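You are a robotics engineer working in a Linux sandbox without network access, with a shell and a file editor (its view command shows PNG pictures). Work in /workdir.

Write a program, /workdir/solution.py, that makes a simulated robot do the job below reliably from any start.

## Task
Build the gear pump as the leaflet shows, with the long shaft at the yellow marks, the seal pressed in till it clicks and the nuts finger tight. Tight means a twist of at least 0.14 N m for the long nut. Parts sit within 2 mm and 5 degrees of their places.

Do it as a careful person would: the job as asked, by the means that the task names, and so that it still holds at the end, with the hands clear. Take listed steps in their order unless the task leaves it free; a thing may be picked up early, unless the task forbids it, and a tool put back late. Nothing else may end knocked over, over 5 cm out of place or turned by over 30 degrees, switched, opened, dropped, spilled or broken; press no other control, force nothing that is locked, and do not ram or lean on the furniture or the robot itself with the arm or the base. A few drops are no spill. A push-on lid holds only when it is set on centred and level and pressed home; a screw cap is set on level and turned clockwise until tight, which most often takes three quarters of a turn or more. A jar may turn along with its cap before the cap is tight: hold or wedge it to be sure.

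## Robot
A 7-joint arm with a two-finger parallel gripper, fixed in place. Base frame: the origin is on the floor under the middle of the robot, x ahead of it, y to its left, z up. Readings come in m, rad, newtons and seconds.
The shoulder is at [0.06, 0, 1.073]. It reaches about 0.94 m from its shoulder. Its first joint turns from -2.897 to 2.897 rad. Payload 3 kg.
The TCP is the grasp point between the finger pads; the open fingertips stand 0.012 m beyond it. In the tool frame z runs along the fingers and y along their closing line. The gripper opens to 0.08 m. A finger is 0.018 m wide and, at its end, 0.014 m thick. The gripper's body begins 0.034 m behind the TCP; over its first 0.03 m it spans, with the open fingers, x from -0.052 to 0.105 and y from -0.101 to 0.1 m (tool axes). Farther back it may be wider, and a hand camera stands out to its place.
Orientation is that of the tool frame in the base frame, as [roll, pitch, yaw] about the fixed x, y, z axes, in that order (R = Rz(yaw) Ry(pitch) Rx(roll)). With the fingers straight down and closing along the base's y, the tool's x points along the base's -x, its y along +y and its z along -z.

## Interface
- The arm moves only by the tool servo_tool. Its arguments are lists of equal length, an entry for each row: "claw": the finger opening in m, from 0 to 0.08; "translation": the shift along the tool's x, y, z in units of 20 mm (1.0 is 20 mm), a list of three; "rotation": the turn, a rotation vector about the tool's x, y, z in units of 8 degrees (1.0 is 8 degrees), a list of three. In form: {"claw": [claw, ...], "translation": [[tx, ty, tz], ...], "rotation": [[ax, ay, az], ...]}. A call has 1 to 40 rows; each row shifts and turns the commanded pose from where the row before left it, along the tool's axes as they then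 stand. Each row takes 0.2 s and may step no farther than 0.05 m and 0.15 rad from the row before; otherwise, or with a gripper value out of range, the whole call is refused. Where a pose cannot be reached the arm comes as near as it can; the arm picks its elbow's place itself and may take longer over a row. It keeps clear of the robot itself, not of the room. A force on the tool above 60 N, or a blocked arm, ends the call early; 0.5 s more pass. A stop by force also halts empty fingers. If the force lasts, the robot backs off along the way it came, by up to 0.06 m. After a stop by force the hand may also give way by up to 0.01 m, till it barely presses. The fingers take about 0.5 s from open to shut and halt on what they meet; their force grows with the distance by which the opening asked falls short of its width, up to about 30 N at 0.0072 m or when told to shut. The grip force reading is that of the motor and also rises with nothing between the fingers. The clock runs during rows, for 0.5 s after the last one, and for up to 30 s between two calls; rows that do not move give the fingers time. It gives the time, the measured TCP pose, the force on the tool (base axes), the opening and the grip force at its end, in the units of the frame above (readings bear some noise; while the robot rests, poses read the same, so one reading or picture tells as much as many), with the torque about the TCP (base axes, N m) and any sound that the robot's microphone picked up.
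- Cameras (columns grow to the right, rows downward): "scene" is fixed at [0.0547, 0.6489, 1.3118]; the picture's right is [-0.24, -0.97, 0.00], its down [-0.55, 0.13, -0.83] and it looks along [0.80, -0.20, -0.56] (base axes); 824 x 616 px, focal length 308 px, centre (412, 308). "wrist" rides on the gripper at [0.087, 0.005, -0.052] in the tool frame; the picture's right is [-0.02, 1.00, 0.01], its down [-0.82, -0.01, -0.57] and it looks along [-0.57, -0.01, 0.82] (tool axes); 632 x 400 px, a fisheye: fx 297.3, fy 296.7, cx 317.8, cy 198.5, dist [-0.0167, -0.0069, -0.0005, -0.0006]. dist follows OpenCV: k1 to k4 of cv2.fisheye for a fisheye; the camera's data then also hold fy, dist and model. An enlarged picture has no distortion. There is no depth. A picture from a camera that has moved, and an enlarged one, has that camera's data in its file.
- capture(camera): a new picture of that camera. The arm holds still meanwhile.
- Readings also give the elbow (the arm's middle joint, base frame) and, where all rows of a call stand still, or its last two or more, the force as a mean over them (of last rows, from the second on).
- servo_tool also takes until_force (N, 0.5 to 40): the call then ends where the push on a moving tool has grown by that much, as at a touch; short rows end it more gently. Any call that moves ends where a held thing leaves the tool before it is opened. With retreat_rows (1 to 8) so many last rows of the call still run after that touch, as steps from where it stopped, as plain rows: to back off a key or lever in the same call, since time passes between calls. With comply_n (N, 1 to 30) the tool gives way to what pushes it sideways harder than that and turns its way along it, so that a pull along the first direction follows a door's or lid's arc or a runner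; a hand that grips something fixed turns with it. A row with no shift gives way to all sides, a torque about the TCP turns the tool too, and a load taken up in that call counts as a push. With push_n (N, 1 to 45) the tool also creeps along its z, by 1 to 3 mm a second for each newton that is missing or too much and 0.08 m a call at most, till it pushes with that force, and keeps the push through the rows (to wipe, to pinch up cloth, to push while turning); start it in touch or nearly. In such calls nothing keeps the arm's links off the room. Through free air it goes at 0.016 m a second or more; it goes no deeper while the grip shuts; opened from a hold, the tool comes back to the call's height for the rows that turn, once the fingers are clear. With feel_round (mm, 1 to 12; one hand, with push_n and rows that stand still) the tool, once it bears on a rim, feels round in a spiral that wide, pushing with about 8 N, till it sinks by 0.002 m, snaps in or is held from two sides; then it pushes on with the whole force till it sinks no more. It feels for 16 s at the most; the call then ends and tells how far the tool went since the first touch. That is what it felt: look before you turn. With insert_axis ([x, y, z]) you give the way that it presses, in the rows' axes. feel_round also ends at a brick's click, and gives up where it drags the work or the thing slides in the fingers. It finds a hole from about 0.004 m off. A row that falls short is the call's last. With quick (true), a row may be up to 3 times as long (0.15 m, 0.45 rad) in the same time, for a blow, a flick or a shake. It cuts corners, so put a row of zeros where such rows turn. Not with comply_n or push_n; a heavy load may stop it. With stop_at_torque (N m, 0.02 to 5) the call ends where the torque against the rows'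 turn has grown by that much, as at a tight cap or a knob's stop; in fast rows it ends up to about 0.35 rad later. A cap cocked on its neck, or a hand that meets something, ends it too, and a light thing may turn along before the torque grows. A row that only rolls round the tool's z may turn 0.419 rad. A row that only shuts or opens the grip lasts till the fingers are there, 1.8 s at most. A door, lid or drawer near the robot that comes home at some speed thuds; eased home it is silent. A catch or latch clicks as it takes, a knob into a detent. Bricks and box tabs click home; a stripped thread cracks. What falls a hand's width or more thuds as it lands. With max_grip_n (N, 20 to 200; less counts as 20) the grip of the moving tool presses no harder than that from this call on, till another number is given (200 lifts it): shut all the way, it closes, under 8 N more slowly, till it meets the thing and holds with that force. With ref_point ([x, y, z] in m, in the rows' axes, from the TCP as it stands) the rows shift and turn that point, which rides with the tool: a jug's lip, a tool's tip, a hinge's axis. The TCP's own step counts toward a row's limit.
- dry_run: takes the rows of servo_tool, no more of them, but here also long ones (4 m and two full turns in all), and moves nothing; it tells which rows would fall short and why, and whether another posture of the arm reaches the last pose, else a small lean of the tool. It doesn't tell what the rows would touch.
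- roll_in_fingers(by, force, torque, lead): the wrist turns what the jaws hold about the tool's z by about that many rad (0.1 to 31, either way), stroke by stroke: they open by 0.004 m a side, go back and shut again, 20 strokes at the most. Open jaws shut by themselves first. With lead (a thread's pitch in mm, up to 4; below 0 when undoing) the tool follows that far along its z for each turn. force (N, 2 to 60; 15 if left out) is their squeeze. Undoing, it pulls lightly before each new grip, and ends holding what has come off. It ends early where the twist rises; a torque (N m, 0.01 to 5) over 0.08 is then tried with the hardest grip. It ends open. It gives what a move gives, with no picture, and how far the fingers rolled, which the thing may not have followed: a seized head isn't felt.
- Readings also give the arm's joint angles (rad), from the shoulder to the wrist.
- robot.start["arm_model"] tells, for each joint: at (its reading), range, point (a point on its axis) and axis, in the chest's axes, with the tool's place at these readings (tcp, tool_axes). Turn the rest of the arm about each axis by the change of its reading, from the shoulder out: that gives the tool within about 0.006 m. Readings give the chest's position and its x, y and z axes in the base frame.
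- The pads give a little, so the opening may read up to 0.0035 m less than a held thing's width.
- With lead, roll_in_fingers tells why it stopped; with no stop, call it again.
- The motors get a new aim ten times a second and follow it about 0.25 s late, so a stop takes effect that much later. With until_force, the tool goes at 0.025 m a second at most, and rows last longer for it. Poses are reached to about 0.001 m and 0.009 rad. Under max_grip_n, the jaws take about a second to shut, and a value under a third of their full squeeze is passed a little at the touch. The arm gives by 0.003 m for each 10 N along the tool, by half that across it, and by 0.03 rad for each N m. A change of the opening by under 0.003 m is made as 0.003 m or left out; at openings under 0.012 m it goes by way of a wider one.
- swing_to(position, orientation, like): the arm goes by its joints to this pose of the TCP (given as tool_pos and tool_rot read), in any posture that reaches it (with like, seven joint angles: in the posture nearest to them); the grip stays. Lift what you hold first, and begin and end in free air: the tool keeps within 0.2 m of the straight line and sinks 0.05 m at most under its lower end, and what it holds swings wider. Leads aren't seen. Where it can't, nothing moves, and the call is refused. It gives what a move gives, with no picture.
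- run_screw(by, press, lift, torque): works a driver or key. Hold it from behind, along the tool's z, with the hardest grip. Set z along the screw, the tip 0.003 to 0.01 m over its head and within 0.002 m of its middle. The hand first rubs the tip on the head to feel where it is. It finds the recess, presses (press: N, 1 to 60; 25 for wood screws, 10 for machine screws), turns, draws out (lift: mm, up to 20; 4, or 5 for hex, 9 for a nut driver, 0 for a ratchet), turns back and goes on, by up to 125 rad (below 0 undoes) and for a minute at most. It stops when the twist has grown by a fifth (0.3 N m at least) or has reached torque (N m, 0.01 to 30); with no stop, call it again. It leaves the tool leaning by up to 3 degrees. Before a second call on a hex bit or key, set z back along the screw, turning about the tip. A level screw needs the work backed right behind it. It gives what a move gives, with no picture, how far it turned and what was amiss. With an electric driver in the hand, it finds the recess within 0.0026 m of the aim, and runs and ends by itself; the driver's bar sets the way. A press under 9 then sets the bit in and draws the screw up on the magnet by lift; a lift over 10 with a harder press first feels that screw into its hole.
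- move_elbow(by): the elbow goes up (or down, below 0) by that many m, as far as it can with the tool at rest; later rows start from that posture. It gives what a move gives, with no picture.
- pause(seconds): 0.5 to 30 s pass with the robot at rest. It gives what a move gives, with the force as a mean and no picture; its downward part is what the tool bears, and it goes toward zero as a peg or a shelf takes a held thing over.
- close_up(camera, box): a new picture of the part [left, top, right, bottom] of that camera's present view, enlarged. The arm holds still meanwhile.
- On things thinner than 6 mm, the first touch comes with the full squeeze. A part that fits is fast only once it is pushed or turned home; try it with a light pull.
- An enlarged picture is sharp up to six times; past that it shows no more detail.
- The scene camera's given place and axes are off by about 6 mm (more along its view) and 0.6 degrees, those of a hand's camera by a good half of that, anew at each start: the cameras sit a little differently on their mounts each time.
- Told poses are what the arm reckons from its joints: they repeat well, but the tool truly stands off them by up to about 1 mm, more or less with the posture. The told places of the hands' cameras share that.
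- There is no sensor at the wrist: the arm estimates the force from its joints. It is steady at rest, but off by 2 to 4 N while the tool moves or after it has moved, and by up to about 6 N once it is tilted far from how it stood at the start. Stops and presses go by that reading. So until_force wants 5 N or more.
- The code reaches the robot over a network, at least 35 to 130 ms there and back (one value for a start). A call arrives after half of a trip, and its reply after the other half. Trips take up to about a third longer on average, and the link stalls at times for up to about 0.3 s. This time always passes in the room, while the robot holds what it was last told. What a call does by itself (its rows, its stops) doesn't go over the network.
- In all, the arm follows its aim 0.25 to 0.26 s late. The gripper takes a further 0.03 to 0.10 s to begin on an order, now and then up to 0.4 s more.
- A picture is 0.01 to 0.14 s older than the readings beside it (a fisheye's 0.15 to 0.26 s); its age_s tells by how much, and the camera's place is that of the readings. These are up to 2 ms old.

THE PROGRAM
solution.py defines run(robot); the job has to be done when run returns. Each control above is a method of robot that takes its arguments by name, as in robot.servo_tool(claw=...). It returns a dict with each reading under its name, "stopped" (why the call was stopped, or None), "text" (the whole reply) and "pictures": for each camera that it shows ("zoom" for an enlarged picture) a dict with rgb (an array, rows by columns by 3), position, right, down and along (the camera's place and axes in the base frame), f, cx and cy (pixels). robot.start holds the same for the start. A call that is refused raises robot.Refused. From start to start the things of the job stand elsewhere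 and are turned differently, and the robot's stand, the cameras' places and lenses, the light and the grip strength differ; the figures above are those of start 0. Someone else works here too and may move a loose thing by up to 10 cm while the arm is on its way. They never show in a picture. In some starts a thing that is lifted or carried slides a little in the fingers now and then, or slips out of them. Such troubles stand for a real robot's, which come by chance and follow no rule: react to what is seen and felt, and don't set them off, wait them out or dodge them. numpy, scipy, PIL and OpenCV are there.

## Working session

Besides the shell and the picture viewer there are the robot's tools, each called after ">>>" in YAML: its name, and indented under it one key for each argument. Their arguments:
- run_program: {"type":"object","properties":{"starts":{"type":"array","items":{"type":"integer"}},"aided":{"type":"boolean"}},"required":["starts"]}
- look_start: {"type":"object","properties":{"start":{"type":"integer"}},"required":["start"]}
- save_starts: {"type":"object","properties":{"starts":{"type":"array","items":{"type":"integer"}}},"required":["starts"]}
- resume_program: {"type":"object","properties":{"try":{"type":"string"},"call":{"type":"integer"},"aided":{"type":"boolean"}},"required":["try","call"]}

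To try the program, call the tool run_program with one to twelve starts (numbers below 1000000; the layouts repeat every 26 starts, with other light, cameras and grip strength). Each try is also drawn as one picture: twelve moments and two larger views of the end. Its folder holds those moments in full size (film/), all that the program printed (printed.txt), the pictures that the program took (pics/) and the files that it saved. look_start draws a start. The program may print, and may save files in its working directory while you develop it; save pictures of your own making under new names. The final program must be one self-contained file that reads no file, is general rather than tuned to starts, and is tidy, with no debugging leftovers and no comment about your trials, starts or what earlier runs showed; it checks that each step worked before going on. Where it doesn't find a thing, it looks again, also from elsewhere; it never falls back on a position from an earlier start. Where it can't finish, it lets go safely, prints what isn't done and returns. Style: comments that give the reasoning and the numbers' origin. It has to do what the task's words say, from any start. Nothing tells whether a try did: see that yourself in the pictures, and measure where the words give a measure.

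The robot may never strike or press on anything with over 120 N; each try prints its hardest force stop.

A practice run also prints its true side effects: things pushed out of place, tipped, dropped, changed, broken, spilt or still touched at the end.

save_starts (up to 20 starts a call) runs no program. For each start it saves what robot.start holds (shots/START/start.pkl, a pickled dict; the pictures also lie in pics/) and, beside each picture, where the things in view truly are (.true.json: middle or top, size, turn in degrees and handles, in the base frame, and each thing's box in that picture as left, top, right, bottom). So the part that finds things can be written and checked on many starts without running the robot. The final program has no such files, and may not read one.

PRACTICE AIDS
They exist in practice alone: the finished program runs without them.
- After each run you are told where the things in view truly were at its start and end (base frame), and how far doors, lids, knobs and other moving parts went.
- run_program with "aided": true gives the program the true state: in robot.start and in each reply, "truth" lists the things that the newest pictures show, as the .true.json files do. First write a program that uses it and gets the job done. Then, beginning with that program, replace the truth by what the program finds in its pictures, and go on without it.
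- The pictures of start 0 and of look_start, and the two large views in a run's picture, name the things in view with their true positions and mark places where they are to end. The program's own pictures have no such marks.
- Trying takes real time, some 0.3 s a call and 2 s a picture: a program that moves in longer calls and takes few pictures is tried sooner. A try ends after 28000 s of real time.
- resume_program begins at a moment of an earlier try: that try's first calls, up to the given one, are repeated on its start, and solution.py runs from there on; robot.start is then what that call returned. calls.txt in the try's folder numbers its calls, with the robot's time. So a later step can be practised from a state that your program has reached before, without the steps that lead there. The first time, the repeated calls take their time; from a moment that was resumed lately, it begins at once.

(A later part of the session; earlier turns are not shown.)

```bash
cd /workdir && cat src/30_*.py src/40_*.py
```

```text
# ------------------------------------------------------------------ vision

DIRECTIONS = 8  # edge directions told apart, 22.5 degrees each


def camera_pose(picture):
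    u, _, vt = np.linalg.svd(np.c_[picture["right"], picture["down"], picture["along"]])
    return Pose(np.array(picture["position"]) * 1000, u @ vt)


def showing(outline, eye):
    """The points and tangents of an outline that show from eye, given in the outline's frame."""
    points, tangents, radius = outline[:, :3], outline[:, 3:6], outline[:, 12:]
    sight = unit(eye - points)
    across = np.cross(tangents, sight)
    # A face within 12 degrees of edge-on is too narrow for its two edges to be told apart.
    facing = np.minimum((outline[:, 6:9] * sight).sum(1), (outline[:, 9:12] * sight).sum(1))
    shows = np.where(radius[:, 0] == 0, facing > 0.2, (norm(across, axis=1) > 0.2) & (facing > -0.5))
    return (points + unit(across) * radius)[shows], tangents[shows]


class View:
    """An enlarged picture: these have no distortion, so a pinhole describes them."""

    def __init__(self, picture, correction):
        self.rgb = picture["rgb"]
        self.blockers = []  # boxes that hide what lies in or behind them
        self.told = camera_pose(picture)
        self.pose = self.told.nudged(correction)
        self.f = picture["f"]
        self.centre = np.array([picture["cx"], picture["cy"]]) - 0.5
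        self.size = np.array(self.rgb.shape[1::-1])
        self.smooth = cv2.GaussianBlur(self.rgb.astype(np.float32), (0, 0), 0.8)
        self.pyramid = []

    def project(self, points):
        q = (points - self.pose.p) @ self.pose.R
        return self.centre + self.f * q[..., :2] / np.maximum(q[..., 2:], 1)

    def rays(self, pixels):
        return np.c_[(pixels - self.centre) / self.f, np.ones(len(pixels))] @ self.pose.R.T

    def on_level(self, pixels, z):
        rays = self.rays(pixels)
        return self.pose.p + rays * (z - self.pose.p[2]) / np.minimum(rays[:, 2:], -0.05)

    def inside(self, pixels, margin=4):
        return ((pixels > margin) & (pixels < self.size - 1 - margin)).all(-1)

    def sees(self, points):
        seen = self.inside(self.project(points))
        for blocker in self.blockers:
            seen &= ~blocker.hides(self.pose.p, points)
        return seen

    def colours(self, pixels):
        at = pixels.astype(np.float32).reshape(-1, pixels.shape[-2], 2)
        found = cv2.remap(self.smooth, at, None, cv2.INTER_CUBIC, borderMode=cv2.BORDER_REPLICATE)
        return found.reshape(pixels.shape[:-1] + (3,))

    def edge_map(self, level):
        """For each direction, how surely (0 to 255) such an edge runs within about 2**level pixels."""
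        if not self.pyramid:
            gx, gy = (cv2.Sobel(self.smooth, -1, dx, 1 - dx, scale=0.25) for dx in (1, 0))
            xx, xy, yy = (cv2.transform(a * b, np.full((1, 3), 1 / 3)) for a, b in ((gx, gx), (gx, gy), (gy, gy)))
            faint = 16 + 6 * np.median((xx + yy)[::4, ::4])  # most pixels are blank, so their median is the grain
            layers = []
            for a in np.arange(DIRECTIONS) * 2 * np.pi / DIRECTIONS:
                match = (np.cos(a) * (yy - xx) - 2 * np.sin(a) * xy).clip(0) / (xx + yy + faint)
                layers.append((255 * match ** 2).astype(np.uint8))
            for _ in range(7):
                self.pyramid.append(np.array([cv2.GaussianBlur(m, (3, 3), 0) for m in layers]))
                layers = [cv2.dilate(m, np.ones((3, 3)))[::2, ::2] for m in layers]
        return self.pyramid[level]

    def agreement(self, pixels, directions, tolerance):
        """The share of an outline (last axis) that lies within about tolerance pixels of a like edge."""
        level = int(np.clip(np.round(np.log2(max(tolerance, 1))), 0, 6))
        edges = self.edge_map(level)
        at = (pixels / 2 ** level + 0.5).astype(np.int32).clip(0, np.array(edges.shape[:0:-1]) - 1)
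        return (edges[directions, at[..., 1], at[..., 0]] * self.inside(pixels)).mean(-1) / 255

    def trace(self, pose, points, tangents):
        """Where the points of a placed outline fall, and which way its edges run there."""
        pixels = self.project(pose @ points)
        return pixels, unit(self.project(pose @ (points + tangents * 0.05)) - pixels)

    def nearest_edges(self, pixels, normals, reach):
        """How far along each normal the nearest edge lies, in pixels; NaN where there is none."""
        steps = np.arange(-reach - 1.5, reach + 1.6, 0.5)
        profile = self.colours(pixels[:, None] + normals[:, None] * steps[:, None])
        slope = np.sqrt(((profile[:, 2:] - profile[:, :-2]) ** 2).mean(2))
        before, here, after = slope[:, :-2], slope[:, 1:-1], slope[:, 2:]
        peaks = (here >= before) & (here > after) & (here > 2) & self.inside(pixels)[:, None]
        offsets = steps[2:-2] + 0.25 * (before - after) / np.minimum(before - 2 * here + after, -1e-6)
        best = np.arange(len(pixels)), (peaks * np.sqrt(here) * np.exp(-(steps[2:-2] / reach) ** 2)).argmax(1)
        return np.where(peaks[best], offsets[best], np.nan)


def direction_bins(along):
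    return np.round(np.arctan2(along[:, 1], along[:, 0]) / np.pi * DIRECTIONS).astype(int) % DIRECTIONS


def visible(views, pose, outline):
    """For each view that shows some of the outline: the view, those points, their tangents and their share."""
    for view in views:
        points, tangents = showing(outline, pose.inv() @ view.pose.p)
        seen = view.sees(pose @ points)
        if seen.sum() > 5:
            yield view, points[seen], tangents[seen], seen.mean()


def match(views, pose, outline, tolerance=0.15):
    """How well (0 to 1) the outline, which is true to about 0.15 mm, fits; a view with little of it counts for less."""
    total = 0.0
    for view, points, tangents, share in visible(views, pose, outline):
        pixels, along = view.trace(pose, points, tangents)
        near = tolerance * view.f / norm(pose.p - view.pose.p)
        total += view.agreement(pixels, direction_bins(along), near) * min(1, 3 * share)
    return total / max(1, len(views))


def search(views, pose, outline, spread, samples):
    """The best pose in a cloud that shrinks round its best members (the cross-entropy method)."""
    random = np.random.default_rng(0)
    cloud = random.normal(size=(samples, 6)) * spread
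    centre = np.zeros(6)
    for _ in range(12):
        turns = Rotation.from_rotvec(cloud[:, 3:] / 1000).as_matrix()
        score, blur = -0.002 * ((cloud / spread) ** 2).sum(1), 0
        for view, points, tangents, _ in visible(views, pose.nudged(centre), outline):
            some = random.permutation(len(points))[:120]
            along = view.trace(pose.nudged(centre), points[some], tangents[some])[1]
            pixels = view.project(pose @ (points[some] @ turns.transpose(0, 2, 1) + cloud[:, None, :3]))
            scatter = pixels[:50].std(0).mean()
            score += view.agreement(pixels, direction_bins(along), scatter / 4) / len(views)
            blur = max(blur, scatter)
        best = cloud[np.argsort(-score)[:max(20, samples // 40)]]
        centre = best[0]
        if blur < 1.5:
            break
        steps = random.normal(size=(samples, len(best))) @ (best - best.mean(0)) / np.sqrt(len(best))
        cloud = best[random.integers(len(best) // 2, size=samples)] + 0.7 * steps
        cloud[0] = centre
    return pose.nudged(centre)


def polish(views, pose, outline, prior, spread):
    """Gauss-Newton on the distances to the nearest edges, with Cauchy weights against stray ones."""
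    for reach in (3, 3, 2, 2, 1.5, 1.5):
        rows, errors = [np.diag(1 / spread)], [-(prior.inv() @ pose).twist() / spread]
        for view, points, tangents, _ in visible(views, pose, outline):
            pixels, along = view.trace(pose, points, tangents)
            normals = along[:, ::-1] * (1, -1)
            offsets = view.nearest_edges(pixels, normals, reach)
            slopes = [((view.project(pose.nudged(d * 0.01) @ points) - pixels) * normals).sum(1) for d in np.eye(6)]
            found = np.isfinite(offsets)
            weights = 1 / np.hypot(1, offsets[found] * 3 / reach)
            rows.append(np.array(slopes).T[found] * 100 * weights[:, None])
            errors.append(offsets[found] * weights)
        pose = pose.nudged(np.linalg.lstsq(np.vstack(rows), np.concatenate(errors), rcond=None)[0])
    return pose


def fit(views, guess, outline, spread, samples=1000):
    """The outline's pose and its match; spread is the guess's uncertainty, in mm and mrad in its own axes."""
    spread = np.array(spread, float)
    pose = polish(views, search(views, guess, outline, spread, samples), outline, guess, spread)
    return pose, match(views, pose, outline)


def yellow_patches(rgb, least_area):
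    """Contours of the bright yellow patches that lie on a dark ground, as the jig's marks do."""
    r, g, b = cv2.split(cv2.GaussianBlur(rgb.astype(np.float32), (0, 0), 0.8))
    yellowness = (np.minimum(r, 1.2 * g) - b) / (r + g + b + 60)  # a ratio, so that dim light does no harm
    for level in (0.2, 0.12, 0.28):  # for neutral, bluish and yellowish light
        for contour in cv2.findContours((yellowness > level).astype(np.uint8), cv2.RETR_LIST, cv2.CHAIN_APPROX_NONE)[0]:
            if least_area < cv2.contourArea(contour) < 100 * least_area:
                inner = cv2.drawContours(np.zeros(r.shape, np.uint8), [contour], 0, 1, -1)
                rim = cv2.dilate(inner, np.ones((9, 9))) > cv2.dilate(inner, np.ones((3, 3)))
                if np.median(g[rim]) < 0.6 * np.median(g[inner > 0]):
                    yield contour[:, 0].astype(np.float32)


def jig_guesses(view, scale):
    """Level poses of the jig that explain a pair of yellow triangles; their spacing gives the distance."""
    marks, triangles = MARKS * scale, []
    for patch in yellow_patches(view.rgb, 150):
        area, corners = cv2.minEnclosingTriangle(patch[:, None])
        if cv2.contourArea(patch) > 0.8 * area:
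            triangles.append(view.on_level(corners[:, 0], view.pose.p[2] - 1) - view.pose.p)
    between = marks[1].mean(0) - marks[0].mean(0)
    for first, second in itertools.permutations(triangles, 2):
        seen = second.mean(0) - first.mean(0)
        depth, R = norm(between) / norm(seen), rot(Z * (heading(seen) - heading(between)))
        jig = Pose(view.pose.p + first.mean(0) * depth - R @ np.r_[marks[0].mean(0), MARK_HEIGHT * scale], R)
        corners = jig.inv() @ (view.pose.p + np.r_[first, second] * depth)
        if norm(corners[:, None, :2] - marks.reshape(-1, 2), axis=2).min(1).max() < 4:
            yield jig


def right_colour(view, kind, pose):
    """Brass and the seal's rubber are at least 0.24 warm, all else 0.1 at most; black parts are half as light as the mat."""
    core = spokes(12) * (kind.size[0] / 2 - 2) + Z * np.linspace(-0.2, 0.4, 12)[:, None] * kind.height
    r, g, b = view.colours(view.project(pose @ core)).T
    warm, dark = r - b > 0.16 * (r + g + b), g < 0.75 * np.median(view.rgb[::16, ::16, 1])
    return np.mean(warm if kind.name in ("bush", "seal") else ~warm & dark if kind.name in ("dowel", "washer") else ~warm) > 0.45


def sightings(view, kind, orientations, z):
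    """Scores and rough poses of likely parts with their middles near height z.

    Within a cell of about 45 mm the perspective hardly changes, so one template is slid over each cell.
    """
    pixel = (view.pose.p[2] - z) / -view.pose.axis[2] / view.f
    level = int(np.clip(np.round(np.log2(kind.blur / pixel)), 1, 5))
    shrink = 2 ** level
    cell, reach = int(45 / pixel / shrink), int(norm(kind.size) / pixel / shrink)
    edges = view.edge_map(level).astype(np.int16)
    edges -= edges.sum(0, dtype=np.int16) // (2 * DIRECTIONS)  # print and clutter have edges every way
    edges = np.pad(edges, [(0, 0)] + [(reach, reach + cell)] * 2)
    windows = np.lib.stride_tricks.sliding_window_view(edges, (cell, cell), (1, 2))
    for corner in grid(*(range(0, n // shrink, cell) for n in view.size)).astype(int):
        low, high = corner + reach // 2, corner + cell + 3 * reach // 2
        if (edges[:, low[1]:high[1], low[0]:high[0]] > 80).sum() < 2 * reach:
            continue
        centre, best = view.on_level((corner + cell // 2)[None] * shrink, z)[0], (0.12, None)
        for R in orientations:
            pose = Pose(centre, R)
            pixels, along = view.trace(pose, *showing(kind.sketch, pose.inv() @ view.pose.p))
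            at = (np.round(pixels / shrink).astype(int) + reach - cell // 2).clip(0, np.array(windows.shape[2:0:-1]) - 1)
            scores = windows[direction_bins(along), at[:, 1], at[:, 0]].sum(0, dtype=np.int32) / (255 * len(at) + 1)
            if scores.max() > best[0]:
                found = corner + np.unravel_index(scores.argmax(), scores.shape)[::-1]
                pose = Pose(view.on_level(found[None] * shrink, z)[0], R)
                best = (scores.max(), pose) if right_colour(view, kind, pose) else best
        if best[1]:
            yield best

# ------------------------------------------------------------------ the arm


class Trouble(Exception):
    """The job cannot go on; the message says what was seen or felt."""


class Setback(Trouble):
    """An attempt did not work, but another one may."""


class Lost(Setback):
    """A part is not where it was thought to be."""


def surface(low, high, step):
    points = grid(*(span(a, b, step) for a, b in zip(low, high)))
    return points[((points == low) | (points == high)).any(1)]


# The hand in the tool's frame, measured on pictures of it: the body in three widening layers, the cable
# block, the camera, its bracket and the wrist.
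HAND = np.vstack([surface(low, high, step) for low, high, step in (
    ((-18, -102, -33), (18, 102, -33), 6), ((-20, -102, -48), (20, 102, -48), 7), ((-25, -102, -62), (25, 102, -62), 8),
    ((-54, -17, -80), (-29, 17, -43), 7), ((71, -10, -85), (112, 20, -45), 8), ((30, -17, -72), (72, 20, -72), 8),
    ((-48, -48, -220), (48, 48, -95), 32))])
FINGER = np.r_[surface((-9, 0, -6), (9, 13.5, 12), 4.5), grid((-10, -5, 0, 5, 10), (17.5,), (-11,)),
               grid((-10, -5, 0, 5, 10), (21,), (-16,)), surface((-11, 0, -21), (11, 25, -21), 5.5)]


def hand_points(*openings):
    finger = np.vstack([FINGER + Y * opening / 2 for opening in openings])
    return np.r_[HAND, finger, finger * (1, -1, 1)]


class Arm:
    """The robot's controls in millimetres and whole poses."""

    def __init__(self, robot, start):
        self.robot, self.sounds = robot, ""
        self.note(start)
        self.aim, self.claw = self.pose, min(80.0, self.width)
        self.lens = start["pictures"]["wrist"]
        self.mount = self.pose.inv() @ camera_pose(self.lens)
        self.correction = np.zeros(6)  # of the hand camera's told place, found by calibration
        model, chest = start["arm_model"], np.array(start["chest position"])
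        self.home, self.limits, self.axes = (np.array(model[key]) for key in ("at", "range", "axis"))
        self.pivots = (np.array(model["point"]) + chest) * 1000
        self.tool_at_home = Pose((np.array(model["tcp"]) + chest) * 1000, np.array(model["tool_axes"]).T)
        self.shoulder = self.pivots[0]

    def note(self, reply):
        self.reply = reply
        self.pose = Pose(np.array(reply["tool_pos"]) * 1000, Rotation.from_euler("xyz", reply["tool_rot"]).as_matrix())
        self.joints = np.array(reply["joint angles"])
        self.width = reply["grip_width"] * 1000
        self.force, self.moment = np.array(reply["contact_force"]), np.array(reply["moment"])
        self.sounds += "".join(line for line in reply.get("text", "").splitlines() if line.startswith("heard"))

    def kinematics(self, joints):
        """The tool's pose, the Jacobian (lengths in units of 300 mm, to weigh like angles) and the joints' places."""
        link, axes, pivots = Pose(), [], []
        for axis, pivot, turn in zip(self.axes, self.pivots, joints - self.home):
            axes.append(link.R @ axis)
            pivots.append(link @ pivot)
            R = link.R @ rot(axis * turn)
            link = Pose(pivots[-1] - R @ pivot, R)
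        tool = link @ self.tool_at_home
        return tool, np.c_[np.cross(axes, tool.p - pivots) / 300, axes].T, pivots

    def posture(self, pose):
        """Joint angles that reach the pose with the elbow upright, or None."""
        bearing = heading(pose.p - self.shoulder)
        middle = self.limits[6].mean()
        roll = wrap(bearing + np.pi / 2 - heading(pose.R[:, 1]) - middle) + middle
        joints, free = np.array([bearing, 0.5, 0, 1.7, 0, 0.9, roll]), [0, 1, 3, 4, 5, 6]
        for _ in range(20):
            tool, jacobian, _ = self.kinematics(joints)
            error = np.r_[(pose.p - tool.p) / 300, rotvec(pose.R @ tool.R.T)]
            if norm(error) < 1e-3:
                # The elbow is straight at 0.47 rad; near there the arm cannot follow small moves.
                within = (joints > self.limits[:, 0] + 0.1) & (joints < self.limits[:, 1] - 0.1)
                return joints if within.all() and joints[3] > 0.62 else None
            slopes = jacobian[:, free]
            step = np.linalg.solve(slopes.T @ slopes + 1e-4 * np.eye(6), slopes.T @ error)
            joints[free] += step / max(1, abs(step).max() / 0.4)
        return None

    def stretched(self, pose):
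        """The pose, leant outward as little as brings it within reach, and its joint angles or None."""
        outward = unit(np.cross(pose.p - self.shoulder, Z))
        for lean in (0, 0.04, 0.1, 0.2):
            leant = Pose(pose.p, rot(outward * lean) @ pose.R)
            joints = self.posture(leant)
            if joints is not None:
                return leant, joints
        return pose, None

    def forearm(self, joints):
        """Points under the wrist and the forearm, which are up to 65 mm in radius."""
        pivots = self.kinematics(joints)[2]
        line = np.linspace(pivots[5], pivots[3], 12)[:8]
        return (line[:, None] + 65 * unit(grid((-1, 0, 1), (-1, 0, 1), (-0.7,)))).reshape(-1, 3)

    def swing(self, pose, joints):
        """By the joints, for long ways through free air: unlike rows, this keeps the elbow from drifting."""
        angles = Rotation.from_matrix(pose.R).as_euler("xyz")
        self.note(self.robot.swing_to(position=(pose.p / 1000).tolist(), orientation=angles.tolist(), like=joints.tolist()))
        self.aim = self.pose if self.reply["stopped"] else pose
        return self.reply["stopped"]

    def follow(self, poses, claws=None, **options):
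        """One row for each pose; returns why the call stopped early, or None."""
        claws = [self.claw] * len(poses) if claws is None else claws
        steps = [before.inv() @ after for before, after in zip([self.aim] + poses, poses)]
        self.note(self.robot.servo_tool(claw=[claw / 1000 for claw in claws],
                                        translation=[(step.p / 20).round(7).tolist() for step in steps],
                                        rotation=[(rotvec(step.R) / np.radians(8)).round(7).tolist() for step in steps],
                                        **options))
        # Rows add to the commanded pose, which a stop resets to the measured one.
        self.aim, self.claw = self.pose if self.reply["stopped"] else poses[-1], claws[-1]
        return self.reply["stopped"]

    def move(self, pose, step=20.0, claw=None, rest=0, **options):
        """In a straight line by rows of step mm, then still for rest rows."""
        self.claw = self.claw if claw is None else float(min(claw, 80))
        shift, spin = pose.p - self.aim.p, rotvec(self.aim.R.T @ pose.R)
        n = int(np.clip(np.ceil(max(norm(shift) / step, norm(spin) / 0.12)), 1, 40 - rest))
        poses = [self.aim.turned(spin * i / n) + shift * i / n for i in range(1, n)]
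        return self.follow(poses + [pose] * (1 + rest), **options)

    def press(self, goal, limit, step=3.0):
        """Down the vertical through goal till there, a click, or limit newtons sink it no more; returns the way left.

        Under load the arm gives as if it turned about its shoulder, 0.7 mm for each newton at full reach,
        which would cock whatever it pushes. So the aim leads by that turn, and what error is left is trimmed.
        """
        hinge = np.cross(Z, goal.p - self.shoulder)
        shift, spin, idle, stalls = np.zeros(3), np.zeros(3), self.force[2], 0
        left, self.sounds = self.pose.p[2] - goal.p[2], ""
        for _ in range(int(left / step) + 40):
            load = self.force[2] - idle
            if left < 0.4 or stalls == 3:
                break
            line = goal + Z * left
            error, twist = line.p - self.pose.p, rotvec(line.R @ self.pose.R.T)
            # The joints stick within 0.3 mm and 4 mrad; trimming that would only make them hunt.
            shift = (shift + 0.6 * (error - error.clip(-0.15, 0.15))).clip(-2.5, 2.5)
            spin = (spin + 0.5 * (twist - twist.clip(-0.004, 0.004))).clip(-0.015, 0.015)
            lag = self.pose.p[2] - self.aim.p[2]
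            more = np.clip(0.5 * (limit - load), -step, step if load > 8 else min(step, left + 0.5))
            lead = 0.85 * (lag + more) if load > 4 else 0.0
            sag = rot(hinge * lead / (hinge @ hinge))
            aim = Pose(self.shoulder + sag @ (line.p - self.shoulder) + shift, rot(spin) @ sag @ line.R)
            stopped = self.move(aim + Z * (lead - lag - more), step=3, rest=1)
            was, left = left, self.pose.p[2] - goal.p[2]
            stalls = stalls + 1 if self.force[2] - idle > limit - 3 and was - left < 0.2 else 0
            if stopped or self.sounds:
                break
        self.move(goal + Z * max(left, 0), step=5, rest=1)
        return left

    def roll(self, by, torque, lead):
        self.note(self.robot.roll_in_fingers(by=by, force=15, torque=torque, lead=lead))
        self.aim, self.claw = self.pose, self.width
        return self.reply["text"]

    def jaws(self, opening):
        self.move(self.aim, claw=opening, rest=2)

    def rest(self):
        """The arm creeps for about a second after a move, and a picture is up to 0.26 s old."""
        self.note(self.robot.pause(seconds=0.8))

    @property
    def camera(self):
        return self.pose @ self.mount.nudged(self.correction)

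    def facing(self, point, R, distance):
        """The pose with the tool's axes R from which the hand camera looks straight at the point."""
        return Pose(point - R @ (self.mount @ (Z * distance)), R)

    def bend(self, off):
        """How many pixels from the middle the fisheye draws a ray that is off rad from its axis."""
        return self.lens["f"] * off * (1 + sum(k * off ** (2 * i + 2) for i, k in enumerate(self.lens["dist"])))

    def sight(self, pixel):
        """The direction in which a pixel of the hand camera looks."""
        offset, angles = pixel - (self.lens["cx"], self.lens["cy"]), span(0, 1.4, 0.02)
        off = np.interp(norm(offset), self.bend(angles), angles)
        return self.camera.R @ np.r_[unit(offset) * np.sin(off), np.cos(off)]

    def zoom(self, point, radius):
        """An enlarged picture from the hand camera of what lies within radius of the point."""
        lens, ray = self.lens, self.camera.inv() @ point
        size = np.array(lens["rgb"].shape[1::-1])
        half = np.clip(lens["f"] * np.arctan(radius / norm(ray)), size[0] / 12, size[1] / 2)  # sharp up to 6 times
        centre = ((lens["cx"], lens["cy"]) + self.bend(angle(ray, Z)) * unit(ray[:2])).clip(half, size - half)
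        reply = self.robot.close_up(camera="wrist", box=np.r_[centre - half, centre + half].astype(int).tolist())
        view = View(reply["pictures"]["zoom"], self.correction)
        self.pose = view.told @ self.mount.inv()  # so that the picture and the pose are of one moment
        gap = self.width / 2 + 1
        for side in (1, -1):
            view.blockers += [box(self.pose, (-9, side * gap, -6), (9, side * (gap + 13), 12)),
                              box(self.pose, (-10, side * (gap + 2), -34), (10, side * (gap + 23), -6))]
        view.blockers.append(box(self.pose, (-17, -101, -90), (17, 101, -34)))
        return view
```

```bash
cd /workdir && cat src/50_*.py src/60_*.py
```

```text
# ------------------------------------------------------------------ what is on the bench

# The board with what is built onto it, in the frame of a jig that stands in its place there. A prism is:
# u, v, its turn, its two half sides, the radius by which it is grown all round, and the height of its top.
MAT_PRISM = (0, -96, 0, 398, 159, 0, MAT)
FIXTURES = ([(251.5, 7, 0, 104, 13, 0, -21)]  # the rack
            + [(u + side, 12, 0, 3.5, 18, 0, -34) for u in (-175, -315) for side in (-24, 24)]  # rails under the plates
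            + [(u, -184, 0, 0, 0, 7, -34) for u in (-329, -277, -226, -174)])  # pegs under the washers
JIG_PRISMS = [(0, 0, 0, 80, 60, 0, -24.5), (0, 0, 0, 52, 29, 0, 0)] + [(*at, 0, 0, 0, 4, STUD_TOP) for at in STUDS]
LEAFLET = 87  # the leaflet's foot is at least this far behind the jig's middle
GOOD_MATCH = 0.33  # bare ground gives less than this, a part that is half hidden more
SURE_MATCH = 0.6  # print and parts of another kind give less than this
CLOSE_MATCH = 0.47  # and less than this from close by


@dataclass(eq=False)
class Part:
    kind: Kind
    pose: Pose
    match: float = 1.0

    def corners(self):
        """Points on the rims of its bulk."""
        rim = np.c_[rectangle(1, 1), np.zeros(4)] if self.kind.slab else spokes(12)
        return self.pose @ np.vstack([(rim + Z * end) * size / 2 + Z * z for z, size in self.kind.solids for end in (1, -1)])

    def prisms(self):
        R = self.pose.R
        for z, size in self.kind.solids:
            x, y, middle = self.pose @ (Z * z)
            if self.kind.slab:
                yaw = heading(R[:, 0])
                half = abs(rot(-Z * yaw) @ R) @ size / 2
                yield x, y, yaw, half[0], half[1], 0, middle + half[2]
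            else:
                r, half, upright, level = size[0] / 2, size[2] / 2, abs(R[2, 2]), norm(R[:2, 2])
                yield x, y, heading(R[:, 2]), half * level, r - r * upright, r * upright, middle + half * upright + r * level

    def shown(self, views):
        """From each of up to three standpoints, the view that shows most of it; none unless there are two."""
        best = {}
        within = [view for view in views if view.inside(view.project(self.pose.p), 15)]
        for view, _, _, share in sorted(visible(within, self.pose, self.kind.sketch), key=lambda seen: -seen[3]):
            if share > 0.3:
                best.setdefault(next((eye for eye in best if norm(eye - view.pose.p) < 20), tuple(view.pose.p)), view)
        return list(best.values())[:3] if len(best) > 1 else []

    def refitted(self, views, shift, spin=60, tilt=0):
        """The part as the views show it, within about shift mm, and spin and tilt mrad, of its pose."""
        kind, shift = self.kind, np.broadcast_to(shift, 3)
        pose, quality = fit(views, self.pose, kind.outline, np.r_[shift, 1, 1, spin if kind.period else 1])
        if tilt:
            # A small ring's tilt is hard to see, so a new tilt is believed only if it fits clearly better.
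            other = fit(views, self.pose, kind.outline, np.r_[shift, tilt, tilt, spin if kind.period else 1])
            if other[1] > quality + (0.04 if kind.size.max() < 30 else 0):
                pose, quality = other
        return Part(kind, pose, quality)

    def recognised(self, views, shift, spin):
        """The same for a loose part, which also has to have the right colour in at least half of the views."""
        seen = self.refitted(views, shift, spin, self.kind.wobble)
        seen.match *= 2 * sum(right_colour(view, seen.kind, seen.pose) for view in views) >= len(views)
        return seen

    def ends(self):
        """Its pose with each end that may be taken for the top; a round part's y axis is made level."""
        for pose in (self.pose, self.pose.turned(X * np.pi))[:1 + self.kind.two_way]:
            if pose.axis[2] > -0.4:
                yield pose if self.kind.slab or self.kind.name == "nut" else pose.turned(Z * heading(pose.R[2]))

    def overlaps(self, other):
        """Whether two sightings cannot both be true."""
        small, large = sorted((self, other), key=lambda part: part.kind.size[0])
        return (abs(large.pose.inv() @ small.pose.p) < large.kind.size / 2 + small.kind.size[1] / 3 + Z * 20).all()


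class Relief:
    """The top surface of everything on the table, as upright prisms."""

    def __init__(self, prisms, leaflet, table):
        self.prisms, self.leaflet, self.table = np.array(prisms), leaflet, table

    def level_with(self, foot):
        """A part that was seen from close by tells the height of its support better than the distant jig does."""
        self.prisms[abs(self.prisms[:, 6] - foot) < 3, 6] = foot
        self.table = foot if abs(self.table - foot) < 3 else self.table

    def gaps(self, points, prisms):
        x, y, yaw, half_x, half_y, radius, _ = prisms.T
        dx, dy = points[:, :1] - x, points[:, 1:2] - y
        along, across = dx * np.cos(yaw) + dy * np.sin(yaw), dy * np.cos(yaw) - dx * np.sin(yaw)
        return np.hypot((abs(along) - half_x).clip(0), (abs(across) - half_y).clip(0)) - radius

    def depth(self, points, margin):
        """How far the points must rise to clear all that stands within margin of them; below 0 they are clear."""
        near = self.gaps(points.mean(0)[None], self.prisms)[0] < norm(np.ptp(points[:, :2], axis=0)) + margin
        prisms = self.prisms[near]
        tops = np.where(self.gaps(points, prisms) <= margin, prisms[:, 6], self.table).max(1, initial=self.table)
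        # The leaflet is a card 250 mm high that leans back by 29 degrees.
        leaflet = ((self.leaflet.inv() @ points)[:, 1] / 0.55).clip(0, 260)
        return (np.maximum(tops, self.table + leaflet) - points[:, 2]).max()


class Bench:
    """Where the jig, the board and the parts are."""

    def __init__(self, jig, scale):
        self.jig, self.board, self.scale = jig, jig, scale
        self.kinds = {kind.name: kind.at_scale(scale) for kind in KINDS}
        self.loose, self.fitted, self.leaflet = [], [], LEAFLET

    def on_board(self, u, v, z=MAT):
        return self.board @ (np.array([u, v, z]) * self.scale)

    def on_jig(self, place, z):
        return self.jig @ Pose(np.r_[place, z] * self.scale)

    def placed(self, frame, prisms):
        for u, v, yaw, *sizes, top in prisms:
            x, y, z = frame @ (np.array([u, v, top]) * self.scale)
            yield (x, y, yaw + heading(frame.R[:, 0]), *np.array(sizes) * self.scale, z)

    def relief(self, without=None):
        prisms = [*self.placed(self.board, [MAT_PRISM] + FIXTURES), *self.placed(self.jig, JIG_PRISMS)]
        prisms += [prism for part in self.loose + self.fitted if part is not without for prism in part.prisms()]
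        relief = Relief(prisms, self.board @ Pose(Y * self.leaflet), self.on_board(0, 0, TABLE)[2])
        if without:
            relief.level_with(without.corners()[:, 2].min())
        return relief

    def stack(self):
        """The height of the pump's top face over the rear cover's."""
        return sum(part.kind.height for part in self.fitted if part.kind.slab)

    def blockers(self):
        """The pump, the rack and the studs, a little shrunk so that what lies on them still shows."""
        s = self.scale
        return [box(self.jig, np.array([-51, -28, -25]) * s, (51 * s, 28 * s, self.stack() - 2.5)),
                box(self.board, np.array([149, -5, -45]) * s, np.array([354, 19, -22]) * s),
                *(Box(self.on_jig(place, 29), np.array([3.5, 3.5, 30]) * s) for place in STUDS)]

    def move_jig(self, pose):
        for part in self.fitted:
            part.pose = pose @ self.jig.inv() @ part.pose
        self.jig = pose

    def missing(self, kind):
        needed = sum(step.name == kind.name for step in STEPS)
        return needed - sum(part.kind is kind for part in self.loose + self.fitted)

    def candidates(self, views, kind, lying):
        """Fits of the likeliest sightings, till enough of them are sure."""
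        if self.missing(kind) <= 0:
            return []
        z = self.on_board(0, 0)[2] + kind.size[1 if lying else 2] / 2
        seen = [(score, pose, view) for view in views for score, pose in sightings(view, kind, kind.orientations(lying), z)]
        rough, parts = [], []
        for _, pose, view in sorted(seen, key=lambda sighting: -sighting[0])[:120]:
            # The table, the mat and the pegs are 8 mm apart in height; the other views tell which it lies on.
            for level in z + np.array([-8, 0, 8]) * self.scale:
                part = Part(kind, Pose(view.on_level(view.project(pose.p[None]), level)[0], pose.R))
                if self.vacant(part):
                    rough.append(replace(part, match=match(part.shown(views), part.pose, kind.sketch, kind.blur)))
        for guess in sorted(rough, key=lambda part: -part.match):
            sure = [part for part in parts if part.match > SURE_MATCH]
            if len(parts) > (30 if len(sure) < self.missing(kind) else 2 * len(sure) + 2):
                break
            if not any(guess.overlaps(part) for part in sure):
                parts.append(guess.recognised(guess.shown(views), 1.5 * kind.blur, 80))
        return parts

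    def vacant(self, part):
        """Whether a loose part can lie there: not in the pump, the jig's foot, the leaflet or another part."""
        u, v, z = self.jig.inv() @ part.pose.p / self.scale
        if abs(u) < 52 and abs(v) < 29 or abs(u) < 80 and abs(v) < 60 and z < -24 or v > 110:
            return False
        return not any(part.overlaps(other) for other in self.loose)

    def admit(self, parts, least):
        for part in sorted(parts, key=lambda part: -part.match):
            if part.match > least and self.missing(part.kind) > 0 and self.vacant(part):
                self.loose.append(part)


# ------------------------------------------------------------------ planning

RELEASE = 7  # how much wider than a part the fingers open to let it go, in mm


@dataclass
class Grasp:
    tool: Pose
    opening: float
    held: Part  # with its pose in the tool's frame


def covered(held):
    """How much of a held part's height lies on both pads, which are 18 mm square."""
    kind, shares = held.kind, []
    for side in (0.5, -0.5):
        foot = (held.pose.inv() @ (0, side * kind.grip, 8)) * (1, 1, 0) * kind.slab
        x, _, z = (held.pose @ (foot + np.linspace(-0.5, 0.5, 100)[:, None] * Z * kind.height)).T
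        shares.append(np.mean((abs(x) < 9) & (abs(z - 3) < 9)))
    return min(shares) * kind.height


class Planner:
    """Chooses poses for the hand. It always comes from above, so a pose that clears the relief can be reached."""

    def __init__(self, arm, bench):
        self.arm, self.bench = arm, bench

    def shortfall(self, relief, tool, openings, margin):
        """How much higher than the pose the hand has to stay; it is placed to about 0.7 mm."""
        return max(0.0, relief.depth(tool @ hand_points(*openings), margin) + 0.7)

    def reachable(self, relief, tool):
        joints = self.arm.posture(tool)
        return (joints is not None and relief.depth(self.arm.forearm(joints), 10) < -5
                and self.arm.posture(tool + Z * 35) is not None)

    def effort(self, tool):
        """Small for an upright hand that need not turn far from how it stands."""
        return angle(tool.axis, -Z) + 0.1 * angle(tool.R[:, 1], self.arm.aim.R[:, 1])

    def hidden(self, relief, tool, part):
        """Whether a stud or the rack stands between the part and the camera while the hand hovers over this pose."""
        sight = np.linspace(part.pose.p + Z * part.kind.height / 2, tool @ self.arm.mount.p + Z * part.kind.hover, 30)
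        return not part.kind.slab and relief.depth(sight[4:], 5) > 0

    def spins(self, kind):
        """The turns about its axis with which a part may go onto the jig."""
        if not kind.period:
            return span(0, 2 * np.pi, np.pi / 12)[1:]
        first = 0
        if kind.name == "idler gear":  # a gap has to face the drive gear's tooth, and the two turn against each other
            drive = next(part for part in self.bench.fitted if part.kind.name == "drive gear")
            first = kind.period / 2 - heading((self.bench.jig.inv() @ drive.pose).R[:, 0])
        return first + np.arange(0, 2 * np.pi - 0.01, kind.period)

    def seating(self, held, step):
        """The pose in which a held part goes home, and from how high it must slide there by itself; or None."""
        kind, relief, options = held.kind, self.bench.relief(), []
        if angle(held.pose.axis, -Z) > kind.lean + 0.07 or norm(np.cross(held.pose.p - Z * 5, held.pose.axis)) > 8:
            return None
        for spin in self.spins(kind):
            seat = self.bench.on_jig(step.place, step.home).turned(Z * spin)
            tool = seat @ held.pose.inv()
            drop = self.shortfall(relief, tool, (kind.grip, kind.grip + RELEASE), 1.5)
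            if drop < kind.drop:
                options.append((0.2 * drop + self.effort(tool) + 2 * self.hidden(relief, tool, Part(kind, seat)), seat, drop, tool))
        options.sort(key=lambda option: option[0])
        return next(((seat, drop) for _, seat, drop, tool in options if self.reachable(relief, tool)), None)

    def holds(self, part, fitting):
        """Costs and poses of the hand on the part, with the part's pose; for fitting, only those that are square enough."""
        kind = part.kind
        leans = [lean for lean in np.arange(-14, 15) * 0.15 if not fitting or abs(lean) <= kind.lean]
        spins = np.arange(0, 2 * np.pi - 0.01, np.pi if kind.slab else np.pi / 3 if kind.name == "nut" else np.pi / 12)
        # A distant slab is taken by its near end, a part that touches the rack with the pads' edges.
        shifts = (0, -5, 5) if fitting or not kind.slab else (0, -30, 30)
        rolls = np.array([0, -1, 1]) * (0.04 if fitting else 0.1) if kind.slab else (0,)
        for pose in part.ends():
            corners = np.pi / 6 * (kind.name == "nut" and pose.axis[2] < 0.7)  # a lying nut has no upright flats
            for spin, lean, shift, roll in itertools.product(spins + corners, leans, shifts, rolls):
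                R = rot(X * roll) @ down(spin, lean)
                touch = rot(Z * spin) @ (shift, 0, (kind.height - kind.bite) / 2)
                tool = pose @ Pose(touch - R[:, 2] * (12 - kind.bite / 2), R)
                if tool.axis[2] < -0.6 and abs(tool.R[2, 1]) < (0.4 if kind.period else 0.15):
                    yield self.effort(tool) + 2 * abs(roll) + 0.5 * bool(shift), tool, pose

    def grips(self, part, fitting):
        """The holds that are clear of all else, the roomiest first."""
        kind, relief = part.kind, self.bench.relief(without=part)
        holds = sorted(self.holds(part, fitting), key=lambda hold: hold[0] + self.hidden(relief, hold[1], part))
        offered, full = set(), min(kind.bite, kind.height)
        for room, margin, least in ((16, 5, 0.7 * full), (12, 2, 0.7 * full), (7, 1, min(2.5, 0.6 * full))):
            for _, tool, pose in holds:
                tool = tool + Z * self.shortfall(relief, tool, (kind.grip, kind.grip + room), margin)
                held = Part(kind, tool.inv() @ pose)
                seat = tuple(np.r_[held.pose.p, held.pose.axis * 20, held.pose.R[:, 0] * 4 * bool(kind.period)].round())
                if seat not in offered and covered(held) >= least and self.reachable(relief, tool):
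                    offered.add(seat)
                    yield Grasp(tool, kind.grip + room, held)

    def direct_grasp(self, part, step):
        return next((grasp for grasp in self.grips(part, True) if self.seating(grasp.held, step)), None)

    def grasp(self, part, step):
        """One from which the part can be fitted, or else stood somewhere for a second grip; or None."""
        others = itertools.islice(self.grips(part, False), 60)
        return self.direct_grasp(part, step) or next((grasp for grasp in others if self.berth(grasp.held, step, part)), None)

    def berth(self, held, step, origin=None):
        """A pose on a free patch of the mat where the held part can be stood and then gripped squarely."""
        bench, kind, relief = self.bench, held.kind, self.bench.relief(without=origin)
        spots = [bench.on_board(u, v) for u, v in grid(span(-300, 300, 30), span(-210, -100, 20))]
        others = relief.prisms[1:]
        spots.sort(key=lambda spot: max(0, norm(spot - self.arm.shoulder) - 730) - relief.gaps(spot[None], others).min())
        # A squat part rights itself from a slant of 0.3 rad, which spares the hand that much of its pitch.
        squat = kind.height < kind.size[0]
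        slants, drop = (0, 0.3, -0.3) if squat and not kind.slab else (0,), 9 if kind.height < kind.size[0] / 3 else 1
        for slant, spot in itertools.product(slants, spots[:12:3]):
            tools = []
            for yaw in span(0, 2 * np.pi, np.pi / 6)[1:]:
                tool = Pose(R=rot(Z * yaw) @ held.pose.R.T).turned(Y * slant)
                foot = np.r_[(tool @ held.pose.p)[:2], (tool @ held.corners())[:, 2].min()]
                tools.append(tool + (spot - foot))
            for tool in sorted(tools, key=self.effort):
                pose = tool @ held.pose
                if (relief.depth(tool @ held.corners(), 12) < 1.5 and self.shortfall(relief, tool, (kind.grip + RELEASE,), 4) < drop
                        and self.reachable(relief, tool)):
                    standing = Pose(spot + Z * kind.height / 2, aligning(pose.axis, Z) @ pose.R)
                    if self.direct_grasp(Part(kind, standing), step):
                        return pose
        return None

    def tamping(self, kind, step):
        """The pose and the opening with which the fingertips rest on a part that is home, or None."""
        bench, relief = self.bench, self.bench.relief()
        # They straddle what stands out of it: the shaft, the stud or the dowels.
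        opening = (53 if kind.slab else {"seal": 12, "washer": 8}.get(kind.name, 0)) * bench.scale
        opening += 2 * (0 < opening < 20)
        top = bench.on_jig(step.place, step.home) + Z * kind.height / 2
        tools = [top @ Pose(down(yaw, pitch) @ (9 * np.sign(pitch), 0, -12), down(yaw, pitch))
                 for yaw in span(0, 2 * np.pi, np.pi if kind.slab else np.pi / 6)[1:] for pitch in (0, -0.3)]
        return next(((tool, opening) for tool in sorted(tools, key=self.effort)
                     if self.shortfall(relief, tool, (opening,), 0.5) < 2 and self.reachable(relief, tool)), None)
```

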